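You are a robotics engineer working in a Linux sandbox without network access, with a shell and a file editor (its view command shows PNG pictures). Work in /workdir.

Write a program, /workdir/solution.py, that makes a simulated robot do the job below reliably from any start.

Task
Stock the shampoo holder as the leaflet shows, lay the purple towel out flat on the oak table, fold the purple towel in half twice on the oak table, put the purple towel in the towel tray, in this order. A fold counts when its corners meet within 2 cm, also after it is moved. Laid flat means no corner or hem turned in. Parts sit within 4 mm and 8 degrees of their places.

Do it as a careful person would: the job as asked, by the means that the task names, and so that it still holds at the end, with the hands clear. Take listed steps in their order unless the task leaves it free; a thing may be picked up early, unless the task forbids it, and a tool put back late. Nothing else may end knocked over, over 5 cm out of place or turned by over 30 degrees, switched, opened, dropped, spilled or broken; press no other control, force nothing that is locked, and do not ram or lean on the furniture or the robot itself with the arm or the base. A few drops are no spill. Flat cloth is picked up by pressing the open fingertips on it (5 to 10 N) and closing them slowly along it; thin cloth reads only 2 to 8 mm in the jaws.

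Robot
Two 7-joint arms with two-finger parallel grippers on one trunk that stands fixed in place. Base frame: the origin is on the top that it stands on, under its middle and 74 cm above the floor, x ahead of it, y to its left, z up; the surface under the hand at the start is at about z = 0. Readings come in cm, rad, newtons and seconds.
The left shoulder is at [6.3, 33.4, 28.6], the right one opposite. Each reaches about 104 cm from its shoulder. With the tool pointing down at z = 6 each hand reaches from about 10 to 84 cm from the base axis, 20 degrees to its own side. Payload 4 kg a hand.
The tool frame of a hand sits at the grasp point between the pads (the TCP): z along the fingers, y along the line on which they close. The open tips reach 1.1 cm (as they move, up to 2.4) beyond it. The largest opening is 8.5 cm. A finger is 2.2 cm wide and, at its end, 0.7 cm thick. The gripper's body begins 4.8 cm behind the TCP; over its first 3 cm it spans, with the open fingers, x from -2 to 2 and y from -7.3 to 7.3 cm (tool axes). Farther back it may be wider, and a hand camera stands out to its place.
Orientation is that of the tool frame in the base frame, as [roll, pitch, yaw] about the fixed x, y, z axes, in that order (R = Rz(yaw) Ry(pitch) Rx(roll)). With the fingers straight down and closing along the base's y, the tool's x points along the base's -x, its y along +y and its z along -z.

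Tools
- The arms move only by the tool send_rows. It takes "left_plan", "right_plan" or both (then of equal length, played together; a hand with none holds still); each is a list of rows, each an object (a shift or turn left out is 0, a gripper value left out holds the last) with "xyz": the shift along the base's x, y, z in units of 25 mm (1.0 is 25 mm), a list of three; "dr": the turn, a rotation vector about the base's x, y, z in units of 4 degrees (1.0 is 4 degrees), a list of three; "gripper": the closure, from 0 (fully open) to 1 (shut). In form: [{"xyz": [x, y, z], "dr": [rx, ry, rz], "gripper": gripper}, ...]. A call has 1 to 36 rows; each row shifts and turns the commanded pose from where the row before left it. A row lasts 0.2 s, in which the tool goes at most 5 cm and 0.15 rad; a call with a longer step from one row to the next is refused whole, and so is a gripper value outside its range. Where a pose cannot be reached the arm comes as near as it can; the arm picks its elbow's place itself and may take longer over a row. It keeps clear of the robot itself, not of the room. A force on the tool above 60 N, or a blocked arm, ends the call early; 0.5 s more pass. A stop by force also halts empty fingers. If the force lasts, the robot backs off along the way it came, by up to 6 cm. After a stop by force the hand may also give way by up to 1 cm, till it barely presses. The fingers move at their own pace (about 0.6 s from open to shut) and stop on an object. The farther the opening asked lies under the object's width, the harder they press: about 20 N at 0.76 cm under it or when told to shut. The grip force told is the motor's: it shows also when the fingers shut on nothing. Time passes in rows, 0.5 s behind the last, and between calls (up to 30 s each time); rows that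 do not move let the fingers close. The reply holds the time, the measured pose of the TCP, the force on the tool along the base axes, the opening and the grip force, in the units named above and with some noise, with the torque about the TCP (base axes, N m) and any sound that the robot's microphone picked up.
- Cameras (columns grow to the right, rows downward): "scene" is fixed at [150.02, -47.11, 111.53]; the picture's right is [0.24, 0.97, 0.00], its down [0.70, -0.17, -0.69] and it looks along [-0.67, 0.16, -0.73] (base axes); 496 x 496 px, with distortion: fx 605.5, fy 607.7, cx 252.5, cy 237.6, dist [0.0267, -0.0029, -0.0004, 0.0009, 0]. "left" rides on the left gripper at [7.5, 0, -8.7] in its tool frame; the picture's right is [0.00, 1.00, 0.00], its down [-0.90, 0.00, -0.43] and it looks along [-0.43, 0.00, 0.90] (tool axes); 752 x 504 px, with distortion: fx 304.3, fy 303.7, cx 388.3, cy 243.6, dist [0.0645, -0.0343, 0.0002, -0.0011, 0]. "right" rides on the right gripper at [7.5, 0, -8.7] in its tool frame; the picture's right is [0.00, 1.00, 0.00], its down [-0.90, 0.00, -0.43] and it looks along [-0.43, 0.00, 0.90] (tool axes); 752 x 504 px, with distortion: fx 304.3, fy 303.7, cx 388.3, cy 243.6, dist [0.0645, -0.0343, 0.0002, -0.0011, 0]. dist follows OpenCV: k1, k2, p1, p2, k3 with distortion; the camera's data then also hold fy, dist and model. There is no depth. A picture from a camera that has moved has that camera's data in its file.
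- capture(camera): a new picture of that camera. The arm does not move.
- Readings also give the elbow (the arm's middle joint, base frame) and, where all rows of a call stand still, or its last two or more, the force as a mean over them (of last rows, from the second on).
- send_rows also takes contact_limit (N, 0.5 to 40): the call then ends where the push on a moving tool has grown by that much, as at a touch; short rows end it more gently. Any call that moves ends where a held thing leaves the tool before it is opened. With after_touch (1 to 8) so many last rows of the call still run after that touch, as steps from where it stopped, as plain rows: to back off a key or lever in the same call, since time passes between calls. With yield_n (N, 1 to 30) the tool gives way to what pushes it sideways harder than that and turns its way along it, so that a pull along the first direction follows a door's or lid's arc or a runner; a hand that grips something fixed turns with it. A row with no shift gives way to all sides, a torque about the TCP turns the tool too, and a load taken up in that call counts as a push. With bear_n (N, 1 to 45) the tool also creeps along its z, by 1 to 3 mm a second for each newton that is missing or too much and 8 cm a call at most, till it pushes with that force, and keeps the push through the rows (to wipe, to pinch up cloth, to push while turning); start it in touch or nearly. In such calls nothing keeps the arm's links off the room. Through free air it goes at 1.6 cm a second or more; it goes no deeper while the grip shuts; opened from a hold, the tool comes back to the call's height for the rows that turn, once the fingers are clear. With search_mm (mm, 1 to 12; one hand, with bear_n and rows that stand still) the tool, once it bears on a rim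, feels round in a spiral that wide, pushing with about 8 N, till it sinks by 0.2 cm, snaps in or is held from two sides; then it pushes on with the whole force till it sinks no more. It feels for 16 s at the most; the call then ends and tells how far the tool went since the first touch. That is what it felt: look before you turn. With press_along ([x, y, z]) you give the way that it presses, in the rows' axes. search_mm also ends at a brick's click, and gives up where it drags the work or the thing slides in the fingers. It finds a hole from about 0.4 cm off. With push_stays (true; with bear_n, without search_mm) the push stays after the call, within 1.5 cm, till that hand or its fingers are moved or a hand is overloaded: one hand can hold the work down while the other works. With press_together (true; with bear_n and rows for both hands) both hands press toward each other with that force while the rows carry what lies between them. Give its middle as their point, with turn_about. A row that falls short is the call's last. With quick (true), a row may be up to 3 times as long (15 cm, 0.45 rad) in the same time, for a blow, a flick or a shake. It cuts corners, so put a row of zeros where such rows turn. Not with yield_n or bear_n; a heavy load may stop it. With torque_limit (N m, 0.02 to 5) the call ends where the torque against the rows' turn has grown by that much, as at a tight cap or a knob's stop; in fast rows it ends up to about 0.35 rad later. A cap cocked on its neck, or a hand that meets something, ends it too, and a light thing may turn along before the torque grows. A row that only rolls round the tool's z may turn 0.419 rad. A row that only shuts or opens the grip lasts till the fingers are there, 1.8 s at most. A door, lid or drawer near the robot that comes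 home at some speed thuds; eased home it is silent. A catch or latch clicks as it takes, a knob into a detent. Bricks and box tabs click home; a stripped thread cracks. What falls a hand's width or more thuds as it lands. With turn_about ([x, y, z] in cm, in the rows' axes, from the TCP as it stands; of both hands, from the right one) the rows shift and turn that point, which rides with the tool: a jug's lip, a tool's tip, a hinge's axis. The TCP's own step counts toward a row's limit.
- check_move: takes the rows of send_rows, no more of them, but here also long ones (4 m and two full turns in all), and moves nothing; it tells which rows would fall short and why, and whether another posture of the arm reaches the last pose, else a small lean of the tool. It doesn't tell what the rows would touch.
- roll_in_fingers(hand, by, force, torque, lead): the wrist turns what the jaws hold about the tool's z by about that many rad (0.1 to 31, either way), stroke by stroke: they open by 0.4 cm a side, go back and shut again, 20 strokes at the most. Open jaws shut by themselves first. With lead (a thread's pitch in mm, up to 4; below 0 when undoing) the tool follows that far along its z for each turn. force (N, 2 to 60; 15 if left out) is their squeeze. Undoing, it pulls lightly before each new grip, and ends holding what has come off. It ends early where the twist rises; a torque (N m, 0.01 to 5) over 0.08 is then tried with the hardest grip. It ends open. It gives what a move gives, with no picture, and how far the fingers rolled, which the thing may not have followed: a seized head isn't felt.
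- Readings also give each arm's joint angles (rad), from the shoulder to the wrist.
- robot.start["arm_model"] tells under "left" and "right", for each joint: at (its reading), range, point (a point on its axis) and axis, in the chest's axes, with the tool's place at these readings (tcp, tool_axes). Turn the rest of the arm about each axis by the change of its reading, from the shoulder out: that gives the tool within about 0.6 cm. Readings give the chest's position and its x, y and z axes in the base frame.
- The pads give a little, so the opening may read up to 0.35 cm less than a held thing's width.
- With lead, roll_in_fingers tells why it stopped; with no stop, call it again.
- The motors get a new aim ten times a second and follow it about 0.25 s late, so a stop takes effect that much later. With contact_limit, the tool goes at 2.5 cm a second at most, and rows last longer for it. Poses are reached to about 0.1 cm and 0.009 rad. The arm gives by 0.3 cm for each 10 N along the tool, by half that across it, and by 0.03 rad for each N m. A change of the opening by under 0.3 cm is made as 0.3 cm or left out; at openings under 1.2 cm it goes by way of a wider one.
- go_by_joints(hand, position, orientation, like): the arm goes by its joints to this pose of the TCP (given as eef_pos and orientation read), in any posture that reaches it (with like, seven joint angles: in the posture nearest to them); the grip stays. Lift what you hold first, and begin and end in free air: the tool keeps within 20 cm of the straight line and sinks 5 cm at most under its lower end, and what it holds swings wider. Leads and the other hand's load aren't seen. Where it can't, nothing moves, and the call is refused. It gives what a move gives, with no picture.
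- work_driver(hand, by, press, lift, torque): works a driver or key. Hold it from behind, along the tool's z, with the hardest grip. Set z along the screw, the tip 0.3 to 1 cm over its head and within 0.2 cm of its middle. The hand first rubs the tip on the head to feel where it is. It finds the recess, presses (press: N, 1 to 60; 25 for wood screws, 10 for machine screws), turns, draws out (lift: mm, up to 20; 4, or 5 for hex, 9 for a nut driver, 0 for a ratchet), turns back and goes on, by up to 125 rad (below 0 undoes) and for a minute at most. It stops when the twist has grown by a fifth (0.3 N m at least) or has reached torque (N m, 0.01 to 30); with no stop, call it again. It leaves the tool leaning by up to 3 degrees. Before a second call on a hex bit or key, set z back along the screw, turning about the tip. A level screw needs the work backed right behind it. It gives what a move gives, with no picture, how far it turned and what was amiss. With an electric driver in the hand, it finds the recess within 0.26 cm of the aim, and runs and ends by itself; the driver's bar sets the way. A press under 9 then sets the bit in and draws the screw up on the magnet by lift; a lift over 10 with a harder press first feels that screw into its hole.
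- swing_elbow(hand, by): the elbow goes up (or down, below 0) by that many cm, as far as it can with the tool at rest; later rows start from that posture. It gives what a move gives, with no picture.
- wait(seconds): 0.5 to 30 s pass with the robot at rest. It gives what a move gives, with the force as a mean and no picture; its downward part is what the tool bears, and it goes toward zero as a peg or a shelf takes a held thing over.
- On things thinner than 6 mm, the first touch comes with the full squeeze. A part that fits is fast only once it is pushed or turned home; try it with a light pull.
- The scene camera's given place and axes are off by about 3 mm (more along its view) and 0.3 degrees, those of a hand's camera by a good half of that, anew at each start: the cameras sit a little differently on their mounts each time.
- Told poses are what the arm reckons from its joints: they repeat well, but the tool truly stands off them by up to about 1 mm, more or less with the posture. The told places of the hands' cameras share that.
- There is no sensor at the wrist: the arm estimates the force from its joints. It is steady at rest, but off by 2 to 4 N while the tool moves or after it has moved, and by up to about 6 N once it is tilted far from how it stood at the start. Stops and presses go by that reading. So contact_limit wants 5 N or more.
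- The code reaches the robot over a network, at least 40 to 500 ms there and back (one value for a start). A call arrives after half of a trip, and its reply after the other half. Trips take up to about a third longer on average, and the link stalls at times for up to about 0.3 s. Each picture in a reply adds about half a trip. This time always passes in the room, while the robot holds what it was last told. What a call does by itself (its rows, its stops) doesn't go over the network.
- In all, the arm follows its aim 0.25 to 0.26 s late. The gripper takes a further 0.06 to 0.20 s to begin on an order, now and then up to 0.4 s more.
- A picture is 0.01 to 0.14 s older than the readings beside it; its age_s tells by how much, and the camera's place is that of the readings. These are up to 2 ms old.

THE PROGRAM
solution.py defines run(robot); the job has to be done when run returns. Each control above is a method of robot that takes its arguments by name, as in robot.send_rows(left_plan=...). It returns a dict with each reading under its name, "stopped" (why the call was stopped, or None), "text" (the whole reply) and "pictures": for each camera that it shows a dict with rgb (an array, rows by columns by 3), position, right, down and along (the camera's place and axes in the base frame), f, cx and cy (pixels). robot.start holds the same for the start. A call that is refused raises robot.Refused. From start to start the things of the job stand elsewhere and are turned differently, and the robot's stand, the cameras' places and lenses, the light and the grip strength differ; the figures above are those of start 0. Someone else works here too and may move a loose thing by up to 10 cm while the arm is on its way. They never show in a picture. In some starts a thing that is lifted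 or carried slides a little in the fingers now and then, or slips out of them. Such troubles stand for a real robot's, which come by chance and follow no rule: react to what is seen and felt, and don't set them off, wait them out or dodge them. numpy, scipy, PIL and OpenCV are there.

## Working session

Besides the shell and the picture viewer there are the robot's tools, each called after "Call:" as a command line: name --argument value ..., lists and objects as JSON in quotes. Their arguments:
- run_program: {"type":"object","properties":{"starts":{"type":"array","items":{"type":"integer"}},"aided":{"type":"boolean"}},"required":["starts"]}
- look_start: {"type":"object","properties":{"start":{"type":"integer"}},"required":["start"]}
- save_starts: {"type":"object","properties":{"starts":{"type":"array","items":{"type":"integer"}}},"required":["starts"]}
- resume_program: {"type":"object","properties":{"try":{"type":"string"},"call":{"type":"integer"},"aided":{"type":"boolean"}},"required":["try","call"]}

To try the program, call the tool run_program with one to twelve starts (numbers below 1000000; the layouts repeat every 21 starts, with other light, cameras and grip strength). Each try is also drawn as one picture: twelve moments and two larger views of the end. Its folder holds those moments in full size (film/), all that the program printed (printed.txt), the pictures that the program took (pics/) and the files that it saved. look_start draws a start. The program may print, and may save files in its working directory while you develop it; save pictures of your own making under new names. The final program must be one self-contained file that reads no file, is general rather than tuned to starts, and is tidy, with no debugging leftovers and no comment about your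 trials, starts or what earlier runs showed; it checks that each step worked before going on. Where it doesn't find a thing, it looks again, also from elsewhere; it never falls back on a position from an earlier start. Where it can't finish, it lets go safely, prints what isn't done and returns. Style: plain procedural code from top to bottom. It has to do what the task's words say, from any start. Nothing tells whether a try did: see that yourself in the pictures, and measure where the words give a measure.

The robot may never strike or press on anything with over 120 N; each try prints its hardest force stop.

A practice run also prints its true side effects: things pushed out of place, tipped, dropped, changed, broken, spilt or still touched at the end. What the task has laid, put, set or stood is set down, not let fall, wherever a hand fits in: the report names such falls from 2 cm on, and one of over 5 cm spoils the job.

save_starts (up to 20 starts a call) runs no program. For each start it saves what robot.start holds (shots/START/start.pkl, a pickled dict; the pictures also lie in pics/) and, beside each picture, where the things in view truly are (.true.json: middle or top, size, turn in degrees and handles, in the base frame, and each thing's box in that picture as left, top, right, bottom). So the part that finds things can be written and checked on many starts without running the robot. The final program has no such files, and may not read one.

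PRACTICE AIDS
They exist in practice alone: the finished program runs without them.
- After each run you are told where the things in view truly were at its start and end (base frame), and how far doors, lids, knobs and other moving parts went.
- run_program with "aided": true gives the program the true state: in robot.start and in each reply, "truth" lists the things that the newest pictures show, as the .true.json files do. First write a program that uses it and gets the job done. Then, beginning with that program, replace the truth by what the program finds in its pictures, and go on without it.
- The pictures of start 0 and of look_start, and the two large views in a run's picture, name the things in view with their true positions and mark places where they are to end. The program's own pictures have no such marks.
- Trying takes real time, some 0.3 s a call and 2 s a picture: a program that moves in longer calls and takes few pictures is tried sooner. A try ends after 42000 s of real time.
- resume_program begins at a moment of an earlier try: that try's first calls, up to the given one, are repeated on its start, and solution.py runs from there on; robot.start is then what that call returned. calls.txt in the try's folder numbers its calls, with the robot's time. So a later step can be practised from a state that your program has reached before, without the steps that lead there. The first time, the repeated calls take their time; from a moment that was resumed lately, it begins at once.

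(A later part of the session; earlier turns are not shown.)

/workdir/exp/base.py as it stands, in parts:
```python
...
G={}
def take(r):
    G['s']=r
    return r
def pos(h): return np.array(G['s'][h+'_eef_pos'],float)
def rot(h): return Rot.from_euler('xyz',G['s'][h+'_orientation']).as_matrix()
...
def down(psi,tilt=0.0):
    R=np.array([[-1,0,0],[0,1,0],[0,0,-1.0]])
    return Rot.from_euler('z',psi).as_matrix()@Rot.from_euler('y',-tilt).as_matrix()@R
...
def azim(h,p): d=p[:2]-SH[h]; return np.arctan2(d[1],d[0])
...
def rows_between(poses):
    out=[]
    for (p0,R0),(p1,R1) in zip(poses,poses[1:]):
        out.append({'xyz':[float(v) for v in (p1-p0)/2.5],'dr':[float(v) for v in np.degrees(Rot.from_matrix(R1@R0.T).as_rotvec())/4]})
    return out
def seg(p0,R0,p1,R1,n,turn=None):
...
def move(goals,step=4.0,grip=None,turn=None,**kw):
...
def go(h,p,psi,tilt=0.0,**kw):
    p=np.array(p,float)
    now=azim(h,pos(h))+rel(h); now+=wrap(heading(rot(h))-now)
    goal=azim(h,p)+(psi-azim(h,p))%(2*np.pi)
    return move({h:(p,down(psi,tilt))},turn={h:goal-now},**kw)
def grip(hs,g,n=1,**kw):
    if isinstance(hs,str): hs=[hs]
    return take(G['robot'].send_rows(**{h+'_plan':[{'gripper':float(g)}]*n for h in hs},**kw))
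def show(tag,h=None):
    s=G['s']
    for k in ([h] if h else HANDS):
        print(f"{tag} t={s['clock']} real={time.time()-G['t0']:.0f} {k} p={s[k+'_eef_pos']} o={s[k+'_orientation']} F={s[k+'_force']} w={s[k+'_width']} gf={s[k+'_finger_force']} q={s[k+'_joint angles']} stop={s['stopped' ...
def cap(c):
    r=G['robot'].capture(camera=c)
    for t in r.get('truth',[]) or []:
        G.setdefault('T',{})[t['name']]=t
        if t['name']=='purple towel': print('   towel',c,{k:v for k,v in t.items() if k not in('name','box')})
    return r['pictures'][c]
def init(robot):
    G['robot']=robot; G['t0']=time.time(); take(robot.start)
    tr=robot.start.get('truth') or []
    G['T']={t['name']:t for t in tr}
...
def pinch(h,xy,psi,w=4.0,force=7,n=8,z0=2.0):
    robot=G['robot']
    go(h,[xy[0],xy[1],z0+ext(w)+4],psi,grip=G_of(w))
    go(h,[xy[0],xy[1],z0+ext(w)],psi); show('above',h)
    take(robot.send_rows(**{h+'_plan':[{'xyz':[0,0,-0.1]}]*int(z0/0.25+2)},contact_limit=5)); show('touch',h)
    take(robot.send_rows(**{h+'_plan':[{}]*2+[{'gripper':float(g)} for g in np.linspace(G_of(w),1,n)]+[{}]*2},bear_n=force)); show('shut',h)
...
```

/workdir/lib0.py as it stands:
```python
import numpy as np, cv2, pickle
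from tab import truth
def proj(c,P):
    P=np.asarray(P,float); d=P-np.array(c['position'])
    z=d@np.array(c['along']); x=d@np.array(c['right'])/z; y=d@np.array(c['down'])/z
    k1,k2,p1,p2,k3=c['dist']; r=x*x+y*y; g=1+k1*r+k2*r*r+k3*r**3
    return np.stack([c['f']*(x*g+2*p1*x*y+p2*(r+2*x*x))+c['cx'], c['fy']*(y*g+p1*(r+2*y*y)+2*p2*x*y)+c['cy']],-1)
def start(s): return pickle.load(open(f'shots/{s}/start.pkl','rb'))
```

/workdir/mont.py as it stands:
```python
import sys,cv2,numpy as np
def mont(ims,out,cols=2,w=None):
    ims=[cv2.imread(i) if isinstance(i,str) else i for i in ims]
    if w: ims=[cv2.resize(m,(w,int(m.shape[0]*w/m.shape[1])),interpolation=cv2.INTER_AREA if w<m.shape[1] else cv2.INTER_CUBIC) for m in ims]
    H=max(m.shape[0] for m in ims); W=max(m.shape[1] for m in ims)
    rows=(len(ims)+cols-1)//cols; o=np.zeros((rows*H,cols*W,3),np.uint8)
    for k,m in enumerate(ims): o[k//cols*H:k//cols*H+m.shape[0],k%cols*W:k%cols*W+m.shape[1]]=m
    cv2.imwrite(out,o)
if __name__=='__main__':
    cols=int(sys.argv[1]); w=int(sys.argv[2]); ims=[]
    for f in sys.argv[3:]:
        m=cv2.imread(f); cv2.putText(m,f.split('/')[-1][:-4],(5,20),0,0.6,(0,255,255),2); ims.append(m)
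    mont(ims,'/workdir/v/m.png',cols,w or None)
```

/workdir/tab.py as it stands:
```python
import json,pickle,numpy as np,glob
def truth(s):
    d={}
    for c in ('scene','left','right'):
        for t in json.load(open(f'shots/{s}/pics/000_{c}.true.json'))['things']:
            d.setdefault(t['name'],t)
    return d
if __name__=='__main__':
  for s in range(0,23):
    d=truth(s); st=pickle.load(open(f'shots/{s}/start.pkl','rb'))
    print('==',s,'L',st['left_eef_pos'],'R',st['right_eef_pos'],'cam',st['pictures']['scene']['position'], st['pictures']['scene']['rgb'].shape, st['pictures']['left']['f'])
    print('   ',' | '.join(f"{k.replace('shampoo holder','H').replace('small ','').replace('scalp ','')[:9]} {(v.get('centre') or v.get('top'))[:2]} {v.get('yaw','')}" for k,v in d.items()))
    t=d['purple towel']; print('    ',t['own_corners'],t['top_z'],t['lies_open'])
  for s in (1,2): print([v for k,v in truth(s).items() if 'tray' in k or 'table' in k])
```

Call:
run_program --starts '[1]' --aided true

```text
start 1: the program ran to its end; ended at 33 s after 18 calls; force stops 0; side effects: basin towel is still touched; picture: runs/005_start1/film.png
truly, at the start (base frame, cm): shampoo holder middle [50.1, -29.2, 1.5], turned -70.0 degrees; small shampoo bottle middle [71.2, -28.0, 5.8], turned 10.0 degrees; small rinse bottle middle [64.3, -33.6, 5.8], turned 174.0 degrees; scalp tonic bottle middle [46.9, -13.5, 5.8], turned 113.0 degrees; small mask tub middle [64.9, -45.0, 2.1], turned -85.0 degrees; scalp brush middle [76.7, -3.6, 2.4], turned -68.0 degrees; purple towel middle [64.3, 11.5, 2.1], its own corners [[67.2, 12.3, 0.3], [72.4, 5.2, 2.8], [70.3, 4.5, 4.1], [46.3, 11.0, 0.7]], 31% lying open; oak table top [49.8, 9.0, 0.0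], turned 90.0 degrees; towel tray top [68.0, 45.5, 0.5], turned 90.0 degrees; shampoo holder leaflet middle [27.8, -25.0, 13.3], turned 94.0 degrees; towel tray middle [68.0, 45.5, 1.1], turned 90.0 degrees
truly, at the end (base frame, cm): shampoo holder middle [50.1, -29.2, 1.5], turned -70.0 degrees; small shampoo bottle middle [71.2, -28.0, 5.8], turned 10.0 degrees; small rinse bottle middle [64.3, -33.6, 5.8], turned 174.0 degrees; scalp tonic bottle middle [46.9, -13.5, 5.8], turned 113.0 degrees; small mask tub middle [64.9, -45.0, 2.1], turned -85.0 degrees; scalp brush middle [76.7, -3.6, 2.4], turned -68.0 degrees; purple towel middle [61.0, 12.0, 17.0], its own corners [[53.6, 12.9, 1.1], [62.6, 11.2, 0.3], [64.2, 8.6, 18.8], [59.2, 12.0, 38.3]], 12% lying open; oak table top [49.8, 9.0, 0.0], turned 90.0 degrees; towel tray top [68.0, 45.5, 0.5], turned 90.0 degrees; shampoo holder leaflet middle [27.8, -25.0, 13.3], turned 94.0 degrees
 [69.8, 4.4, 4.2], [48.4, 11.0, 6.0]], 'lies_open': 0.31}
   towel scene {'centre': [63.7, 11.5, 2.6], 'corners': [[76.0, 6.7, 2.4], [68.2, 21.5, 0.6], [49.5, 17.4, 4.4], [49.4, 8.3, 7.4]], 'top_z': 8.1, 'own_corners': [[67.2, 12.3, 0.3], [72.2, 5.2, 2.7], [69.8, 4.4, 4.2], [48.4, 11.0, 5.9]], 'lies_open': 0.31}
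up t=24.0 real=49 left p=[59.95, 12.03, 35.01] o=[3.14, 0.002, -1.543] F=[-2.3, -0.9, -1.3] w=0.45 gf=26.1 q=[0.267, 0.712, -0.295, 0.71, 0.194, 1.74, 1.084] stop=None pics=[]
   towel scene {'centre': [63.0, 11.0, 11.9], 'corners': [[71.1, 14.6, 0.3], [59.0, 16.1, 30.6], [50.1, 6.1, 14.3], [70.1, 3.7, 1.8]], 'top_z': 33.5, 'own_corners': [[65.3, 12.5, 0.3], [66.9, 4.8, 1.8], [50.1, 6.1, 14.3], [59.2, 11.9, 31.4]], 'lies_open': 0.15}
up t=26.0 real=55 left p=[59.92, 12.1, 41.9] o=[-3.138, 0.0, -1.543] F=[-2.1, 1.1, -1.5] w=0.45 gf=25.8 q=[0.368, 0.792, -0.003, 0.291, 0.005, 2.056, 1.175] stop=None pics=[]
   towel scene {'centre': [60.9, 12.0, 17.0], 'corners': [[65.3, 17.3, 7.5], [53.9, 13.8, 2.8], [53.5, 6.8, 15.8], [64.5, 6.2, 3.7]], 'top_z': 40.5, 'own_corners': [[53.6, 13.5, 1.0], [62.5, 11.2, 0.3], [64.9, 9.2, 18.9], [59.2, 12.0, 38.3]], 'lies_open': 0.12}
r t=29.1 real=63 right p=[59.99, -14.96, 34.99] o=[3.138, 1.0, -1.576] F=[0.3, -0.1, -0.5] w=8.51 gf=0.1 q=[-0.312, 0.66, -0.3, 1.276, -0.831, 1.398, -1.283] stop=None pics=[]
   towel right {'centre': [61.0, 12.1, 17.0], 'corners': [[65.4, 17.1, 9.2], [54.7, 14.2, 8.2], [53.7, 7.2, 15.6], [64.9, 6.2, 3.8]], 'top_z': 40.5, 'own_corners': [[53.6, 12.9, 1.1], [62.6, 11.2, 0.3], [64.8, 9.8, 19.0], [59.2, 12.0, 38.3]], 'lies_open': 0.12}
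   towel left {'centre': [61.0, 12.1, 17.0], 'corners': [[68.2, 13.6, 0.8], [54.7, 14.1, 8.2], [53.1, 8.0, 15.7], [64.2, 5.1, 3.2]], 'top_z': 40.5, 'own_corners': [[53.6, 12.8, 1.1], [62.6, 11.2, 0.3], [64.3, 8.8, 18.8], [59.2, 12.0, 38.3]], 'lies_open': 0.12}
w t=32.2 real=72 left p=[59.93, 12.11, 41.92] o=[-3.138, 0.0, -1.543] F=[-2.4, 0.4, -0.8] w=0.45 gf=25.8 q=[0.367, 0.792, -0.005, 0.291, 0.005, 2.054, 1.175] stop=None pics=[]
w t=32.2 real=72 right p=[59.98, -15.02, 35.01] o=[3.14, 1.0, -1.574] F=[0.2, 0.1, 0.0] w=8.51 gf=0.1 q=[-0.312, 0.658, -0.3, 1.276, -0.831, 1.396, -1.283] stop=None pics=[]
   towel scene {'centre': [61.0, 12.1, 17.0], 'corners': [[68.2, 13.6, 0.8], [54.7, 14.1, 8.2], [53.0, 8.1, 15.7], [64.1, 5.1, 3.2]], 'top_z': 40.5, 'own_corners': [[53.6, 12.9, 1.1], [62.6, 11.2, 0.3], [64.2, 8.6, 18.8], [59.2, 12.0, 38.3]], 'lies_open': 0.12}
```

```bash
cd /workdir; R=runs/005_start1; grep -vE '^   towel' $R/printed.txt | cut -c1-170; python3 mont.py 3 600 $(ls $R/pics/*.png | grep -v 000_ )
```

```text
above t=11.6 real=10 left p=[49.27, 11.1, 4.27] o=[3.14, 0.0, -1.546] F=[-2.4, -0.5, 0.6] w=3.95 gf=0.0 q=[0.311, 0.766, -0.244, 1.7, 0.258, 0.709, 0.859] stop=None pics=
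touch t=13.9 real=15 left p=[49.29, 11.07, 2.65] o=[3.141, 0.0, -1.544] F=[-3.6, 0.5, 3.2] w=4.0 gf=0.4 q=[0.318, 0.796, -0.234, 1.707, 0.269, 0.67, 0.85] stop=stopped in
shut t=19.0 real=32 left p=[49.39, 11.03, 2.75] o=[-3.133, -0.005, -1.543] F=[-2.3, -1.1, 7.5] w=0.48 gf=25.5 q=[0.318, 0.791, -0.232, 1.714, 0.272, 0.658, 0.843] stop=No
up t=20.8 real=38 left p=[49.17, 11.12, 9.6] o=[-3.136, -0.002, -1.541] F=[-2.4, 0.7, -0.9] w=0.45 gf=25.7 q=[0.29, 0.67, -0.278, 1.672, 0.234, 0.826, 0.873] stop=None pi
up t=24.0 real=49 left p=[59.95, 12.03, 35.01] o=[3.14, 0.002, -1.543] F=[-2.3, -0.9, -1.3] w=0.45 gf=26.1 q=[0.267, 0.712, -0.295, 0.71, 0.194, 1.74, 1.084] stop=None pi
up t=26.0 real=55 left p=[59.92, 12.1, 41.9] o=[-3.138, 0.0, -1.543] F=[-2.1, 1.1, -1.5] w=0.45 gf=25.8 q=[0.368, 0.792, -0.003, 0.291, 0.005, 2.056, 1.175] stop=None pic
r t=29.1 real=63 right p=[59.99, -14.96, 34.99] o=[3.138, 1.0, -1.576] F=[0.3, -0.1, -0.5] w=8.51 gf=0.1 q=[-0.312, 0.66, -0.3, 1.276, -0.831, 1.398, -1.283] stop=None pi
w t=32.2 real=72 left p=[59.93, 12.11, 41.92] o=[-3.138, 0.0, -1.543] F=[-2.4, 0.4, -0.8] w=0.45 gf=25.8 q=[0.367, 0.792, -0.005, 0.291, 0.005, 2.054, 1.175] stop=None pi
w t=32.2 real=72 right p=[59.98, -15.02, 35.01] o=[3.14, 1.0, -1.574] F=[0.2, 0.1, 0.0] w=8.51 gf=0.1 q=[-0.312, 0.658, -0.3, 1.276, -0.831, 1.396, -1.283] stop=None pics
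```

View /workdir/v/m.png

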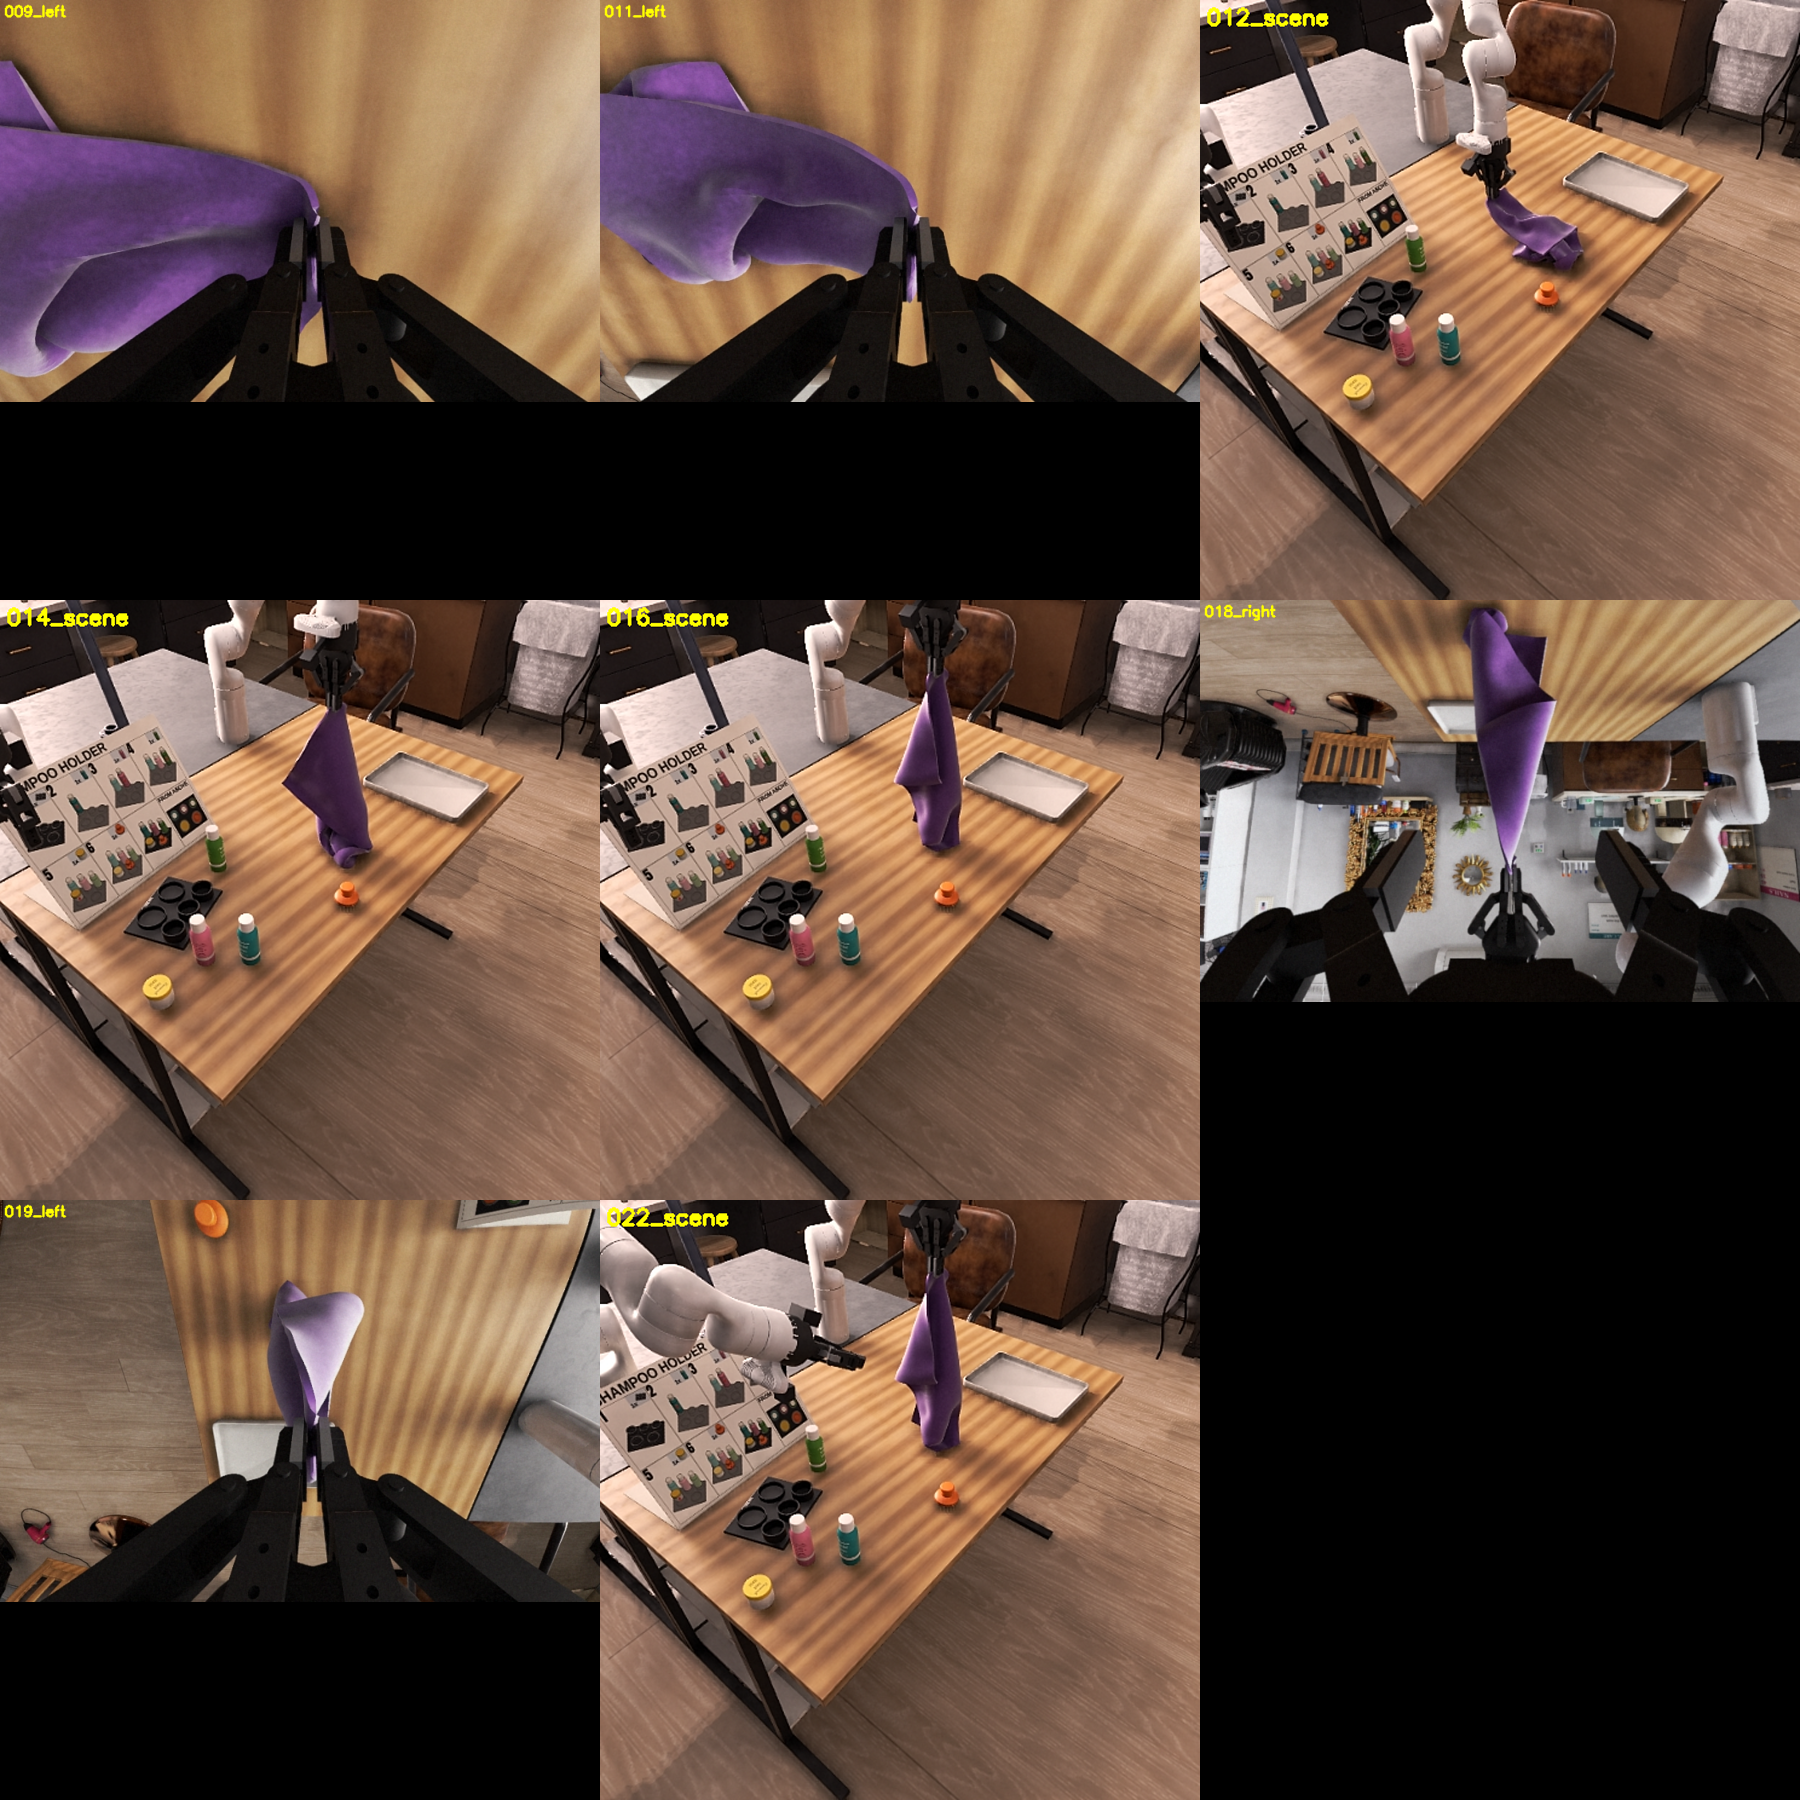

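```bash
cd /workdir; cat >> lib0.py <<'E'
import json
def load(path):
    c=json.load(open(path[:-4]+'.json')); c={k:(np.array(v) if isinstance(v,list) else v) for k,v in c.items()}
    c['rgb']=cv2.imread(path)[...,::-1].copy(); return c
def ortho(c,ctr,yaw,z,half,res):
    a=np.radians(yaw); ex=np.array([np.cos(a),np.sin(a),0]); ey=np.array([-np.sin(a),np.cos(a),0])
    U,V=np.meshgrid(np.arange(-half[0],half[0],res),np.arange(half[1],-half[1],-res))
    q=proj(c,np.array([ctr[0],ctr[1],z])+U[...,None]*ex+V[...,None]*ey).astype(np.float32)
    return cv2.remap(c['rgb'],q[...,0],q[...,1],cv2.INTER_CUBIC)
E
python3 -c "
from lib0 import *
from mont import mont
ims=[]
for z in (0.5,3.0):
  for n in ('005','003'):
    c=load(f'runs/004_start1/pics/{n}_right.png')
    o=ortho(c,(50.1,-29.2),-70,z,(10,8),0.025)[...,::-1]
    o=(255*(o/255.)**0.5).astype(np.uint8).copy()
    for k in range(-10,11):
        for l in range(-8,9): cv2.circle(o,(400+40*k,320+40*l),2 if k%5 or l%5 else 4,(0,255,0),-1)
    ims.append(o)
mont(ims,'v/m.png',2)
for s in range(21):
    d=truth(s); d2=truth(s+21) if s<19 else {}
    d={**d2,**d}
    T=d['oak table']; a=np.radians(T['yaw']); u=np.array([np.cos(a),np.sin(a)]); v=np.array([u[1],-u[0]])
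    f=lambda p:np.round([(np.array(p[:2])-T['top'][:2])@u,(np.array(p[:2])-T['top'][:2])@v]).tolist()
    L=d.get('shampoo holder leaflet')
    print(s,T['yaw'],T['top'][:2],'H',f(d['shampoo holder']['centre']),'leaf',L and (f(L['centre']),L['yaw']-T['yaw']),'towel',f(d['purple towel']['centre']),'c3',f(d['purple towel']['own_corners'][3]))
"
```

```text
0 135.0 [28.8, -22.1] H [-31.0, 1.0] leaf ([-32.0, -23.0], -6.0) towel [7.0, 9.0] c3 [11.0, -8.0]
1 90.0 [49.8, 9.0] H [-38.0, 0.0] leaf ([-34.0, -22.0], 4.0) towel [3.0, 14.0] c3 [2.0, -4.0]
2 90.0 [49.8, 19.0] H [-44.0, 8.0] leaf ([-28.0, -16.0], 2.0) towel [-2.0, 10.0] c3 [3.0, -7.0]
3 135.0 [28.8, -22.1] H [-25.0, -0.0] leaf ([-35.0, -22.0], -8.0) towel [-2.0, 17.0] c3 [2.0, 0.0]
4 135.0 [28.8, -22.1] H [-33.0, 3.0] leaf ([-28.0, -20.0], 1.0) towel [8.0, 11.0] c3 [9.0, -7.0]
5 135.0 [28.8, -22.1] H [-33.0, -0.0] leaf ([-21.0, -25.0], 1.0) towel [-4.0, 10.0] c3 [-9.0, -7.0]
6 90.0 [49.8, 4.0] H [-21.0, 7.0] leaf ([-24.0, -18.0], 0.0) towel [3.0, 16.0] c3 [4.0, -1.0]
7 135.0 [28.8, -22.1] H [-26.0, 2.0] leaf ([-29.0, -20.0], 1.0) towel [-1.0, 15.0] c3 [-5.0, -1.0]
8 90.0 [49.8, 4.0] H [-34.0, -0.0] leaf ([-32.0, -23.0], 0.0) towel [-2.0, 12.0] c3 [-5.0, -6.0]
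9 90.0 [49.8, 14.0] H [-22.0, 5.0] leaf ([-20.0, -23.0], 0.0) towel [-4.0, 12.0] c3 [0.0, -5.0]
10 90.0 [49.8, -1.0] H [-26.0, 1.0] leaf ([-19.0, -21.0], 1.0) towel [5.0, 15.0] c3 [10.0, -2.0]
11 90.0 [49.8, 9.0] H [-39.0, 10.0] leaf ([-20.0, -23.0], 3.0) towel [-0.0, 10.0] c3 [5.0, -7.0]
12 90.0 [49.7, -1.0] H [-35.0, 0.0] leaf ([-24.0, -21.0], 6.0) towel [-2.0, 12.0] c3 [-8.0, -4.0]
13 90.0 [49.8, 9.0] H [-27.0, 2.0] leaf ([-19.0, -23.0], 7.0) towel [6.0, 11.0] c3 [2.0, -5.0]
14 135.0 [28.8, -22.1] H [-25.0, 4.0] leaf ([-29.0, -21.0], -11.0) towel [6.0, 9.0] c3 [3.0, -9.0]
15 90.0 [54.8, 4.0] H [-40.0, 4.0] leaf ([-19.0, -22.0], 1.0) towel [4.0, 15.0] c3 [5.0, -2.0]
16 135.0 [28.8, -22.1] H [-20.0, 4.0] leaf ([-30.0, -23.0], -6.0) towel [-2.0, 11.0] c3 [-2.0, -7.0]
17 135.0 [28.8, -22.1] H [-37.0, 6.0] leaf ([-29.0, -21.0], -5.0) towel [1.0, 15.0] c3 [-1.0, -2.0]
18 135.0 [28.8, -22.1] H [-39.0, 3.0] leaf ([-26.0, -19.0], 1.0) towel [3.0, 14.0] c3 [13.0, -1.0]
19 90.0 [54.8, 14.0] H [-35.0, 5.0] leaf None towel [6.0, 8.0] c3 [2.0, -9.0]
20 135.0 [28.8, -22.1] H [-36.0, 7.0] leaf ([-32.0, -20.0], -17.0) towel [0.0, 14.0] c3 [1.0, -3.0]
```

View /workdir/v/m.png

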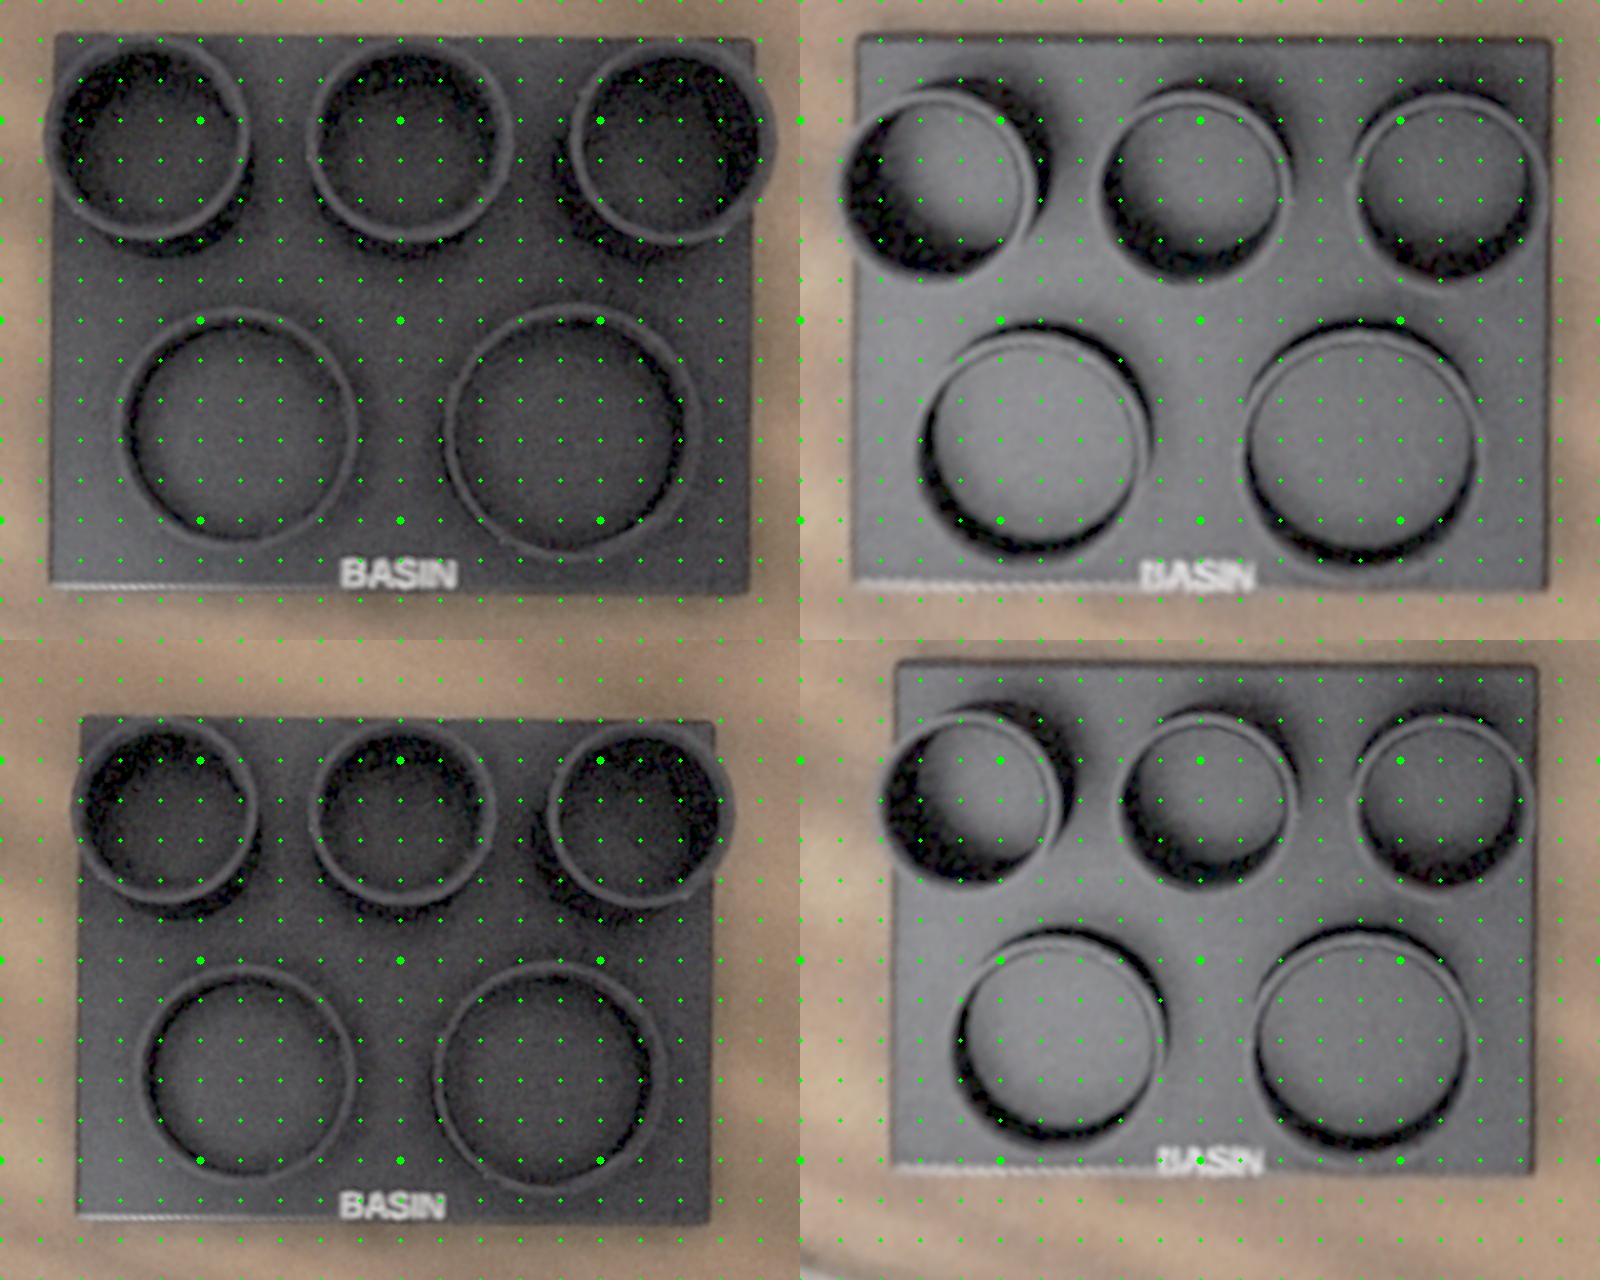

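```bash
cd /workdir; cat > colstat.py <<'E'
from lib0 import *
import colorsys
Z={'small shampoo bottle':6.5,'small rinse bottle':6.5,'scalp tonic bottle':6.5,'small mask tub':4.2,'scalp brush':2.6,'purple towel':3,'shampoo holder':0.5}
res={}
for s in range(40):
    st=start(s); d=truth(s); T=d['oak table']
    for cn,c in st['pictures'].items():
        o=ortho(c,T['top'],T['yaw'],0,(55,33),0.5).reshape(-1,3).astype(float)
        hs=cv2.cvtColor(o.astype(np.uint8)[None],cv2.COLOR_RGB2HSV)[0]
        m=(hs[:,0]>7)&(hs[:,0]<26)&(hs[:,1]>70)&(hs[:,2]>70)
        if m.sum()<500: continue
        oak=np.median(o[m],0); res.setdefault('oak',[]).append((oak,oak))
        def add(k,P):
            q=proj(c,P); x,y=np.round(q).astype(int)
            if (np.array(P)-c['position'])@c['along']<5 or not(3<x<c['rgb'].shape[1]-3 and 3<y<c['rgb'].shape[0]-3): return
            res.setdefault(k,[]).append((np.median(c['rgb'][y-2:y+3,x-2:x+3].reshape(-1,3),0),oak))
        for k,z in Z.items():
            add(k,[*d[k]['centre'][:2],z if cn=='scene' or 'bottle' not in k else 4])
        add('cap',[*d['small rinse bottle']['centre'][:2],11.3])
        if 'towel tray' in d: add('tray',[*d['towel tray']['top']])
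for k,v in res.items():
    a=np.array([x[0] for x in v])+3; o=np.array([x[1] for x in v])
    L=np.log(a); Lo=np.log(o)
    f=lambda x:np.round(np.percentile(x,[3,15,50,85,97]),2)
    print(k,len(v)); print('   raw r/g',f(L[:,0]-L[:,1]),'b/g',f(L[:,2]-L[:,1]),'v',f(a.max(1)))
    D=L-Lo; print('   rel r/g',f(D[:,0]-D[:,1]),'b/g',f(D[:,2]-D[:,1]),'v',f(a.max(1)/o.max(1)))
E
python3 colstat.py
```

```text
oak 120
   raw r/g [0.16 0.19 0.24 0.29 0.34] b/g [-0.46 -0.43 -0.39 -0.34 -0.28] v [150.14 171.   198.   214.   227.86]
   rel r/g [-0.01 -0.01 -0.   -0.   -0.  ] b/g [0.01 0.01 0.01 0.01 0.01] v [1.01 1.01 1.02 1.02 1.02]
small shampoo bottle 111
   raw r/g [-1.27 -1.18 -1.02 -0.07  0.04] b/g [-0.1  -0.07 -0.02  0.03  0.07] v [ 38.1  83.5 123.  164.  187.1]
   rel r/g [-1.57 -1.42 -1.26 -0.31 -0.2 ] b/g [0.3  0.33 0.38 0.42 0.46] v [0.19 0.44 0.64 0.87 0.99]
small rinse bottle 108
   raw r/g [0.03 0.2  0.62 0.7  0.77] b/g [-0.07  0.08  0.19  0.25  0.28] v [ 32.42 143.1  189.5  222.   242.9 ]
   rel r/g [-0.23 -0.07  0.39  0.45  0.49] b/g [0.33 0.45 0.59 0.63 0.68] v [0.16 0.78 0.99 1.12 1.31]
scalp tonic bottle 116
   raw r/g [-0.59 -0.54 -0.41  0.    0.13] b/g [-1.11 -1.07 -0.94 -0.1   0.04] v [ 35.7   64.   120.   154.   185.55]
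   rel r/g [-0.86 -0.79 -0.68 -0.23 -0.13] b/g [-0.69 -0.66 -0.57  0.31  0.43] v [0.19 0.33 0.63 0.8  0.98]
small mask tub 112
   raw r/g [0.01 0.02 0.07 0.13 0.18] b/g [-1.15 -1.05 -0.9  -0.08  0.04] v [ 38.66 129.45 234.   256.   258.  ]
   rel r/g [-0.24 -0.2  -0.16 -0.14 -0.11] b/g [-0.76 -0.64 -0.5   0.3   0.42] v [0.2  0.67 1.23 1.3  1.37]
scalp brush 114
   raw r/g [0.   0.1  0.72 0.96 1.05] b/g [-1.38 -1.12 -0.94 -0.05  0.07] v [ 26.39  54.   194.   232.05 258.  ]
   rel r/g [-0.26 -0.16  0.49  0.72  0.8 ] b/g [-0.98 -0.71 -0.55  0.35  0.44] v [0.15 0.3  0.98 1.23 1.34]
purple towel 91
   raw r/g [0.3  0.34 0.41 0.46 0.5 ] b/g [0.48 0.56 0.65 0.71 0.73] v [107.7 120.5 155.  183.  201.6]
   rel r/g [0.02 0.1  0.16 0.23 0.26] b/g [0.89 0.98 1.04 1.09 1.11] v [0.6  0.71 0.81 0.91 1.  ]
shampoo holder 115
   raw r/g [-0.1  -0.02  0.02  0.08  0.18] b/g [-0.04  0.    0.04  0.13  0.18] v [ 7.   14.2  42.   65.8  99.58]
   rel r/g [-0.35 -0.27 -0.22 -0.18 -0.1 ] b/g [0.34 0.39 0.45 0.5  0.57] v [0.04 0.08 0.21 0.35 0.49]
cap 98
   raw r/g [-0.03 -0.01  0.    0.05  0.14] b/g [-0.07 -0.04  0.    0.01  0.06] v [ 29.28  50.75 248.   258.   258.  ]
   rel r/g [-0.33 -0.28 -0.23 -0.17 -0.09] b/g [0.29 0.33 0.39 0.43 0.47] v [0.15 0.24 1.25 1.41 1.54]
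tray 80
   raw r/g [-0.04 -0.    0.02  0.19  0.31] b/g [-0.44 -0.32 -0.01  0.02  0.11] v [ 17.4  154.85 216.   243.   258.  ]
   rel r/g [-0.3  -0.25 -0.2  -0.04  0.05] b/g [-0.04  0.05  0.37  0.42  0.48] v [0.09 0.84 1.13 1.19 1.23]
```

```bash
cd /workdir; cat >> exp/base.py <<'E'
def path(plans,step=3.0,**kw):
    """plans: hand -> list of (p,R) waypoints"""
    robot=G['robot']; seq={h:[(pos(h),rot(h))] for h in plans}
    for k in range(len(next(iter(plans.values())))):
        n=1
        for h in plans:
            p0,R0=seq[h][-1]; p,R=plans[h][k]; R=R0 if R is None else R
            n=max(n,int(np.ceil(np.linalg.norm(np.array(p)-p0)/step)),int(np.ceil(Rot.from_matrix(R@R0.T).magnitude()/0.14)))
        for h in plans:
            p0,R0=seq[h][-1]; p,R=plans[h][k]; R=R0 if R is None else R
            seq[h]+=seg(p0,R0,np.array(p,float),R,n)
    rows={h:rows_between(v) for h,v in seq.items()}; n=len(next(iter(rows.values())))
    for i in range(0,n,36):
        r=take(robot.send_rows(**{h+'_plan':v[i:i+36] for h,v in rows.items()},**kw))
        if r['stopped']: print('stopped',r['stopped']); break
def lean(h,p,psi,a):
    az=azim(h,np.array(p,float))
    return Rot.from_rotvec(a*np.array([np.sin(az),-np.cos(az),0])).as_matrix()@down(psi)
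E
cat > exp/e3.py <<'E'
def run(robot):
    init(robot); T=G['T']; y0=T['oak table']['top'][1]
    C=np.array(T['purple towel']['own_corners']); W=np.array(T['purple towel']['centre'])
    go('right',[50,-45,35],np.pi/2)
    d=W[:2]-C[3,:2]; d/=np.linalg.norm(d)
    xy=C[3,:2]+d*2.5
    pinch('left',xy,np.arctan2(d[1],d[0])+np.pi/2,4.0)
    a=np.array([44,y0+48,52.]); b=np.array([44,y0+4,3.5])
    path({'left':[([xy[0],xy[1],12],None),([xy[0]+5,xy[1],35],down(np.pi/2)),([xy[0],xy[1]+5,52],lean('left',xy,np.pi/2,0.5)),(a,lean('left',a,np.pi/2,0.5))]}); show('hang','left'); cap('scene')
    go('left',[44,y0+40,40],np.pi,step=2); cap('scene')
    path({'left':[([44,y0+15,12],None),(b,None)]},step=2); show('laid','left'); cap('scene')
    grip('left',0.4); move({'left':(b+[0,0,15],None)}); 
    go('left',[40,y0+26,30],np.pi,-0.445); cap('left')
E
cat exp/base.py exp/e3.py > solution.py
```

```text
(no output)
```

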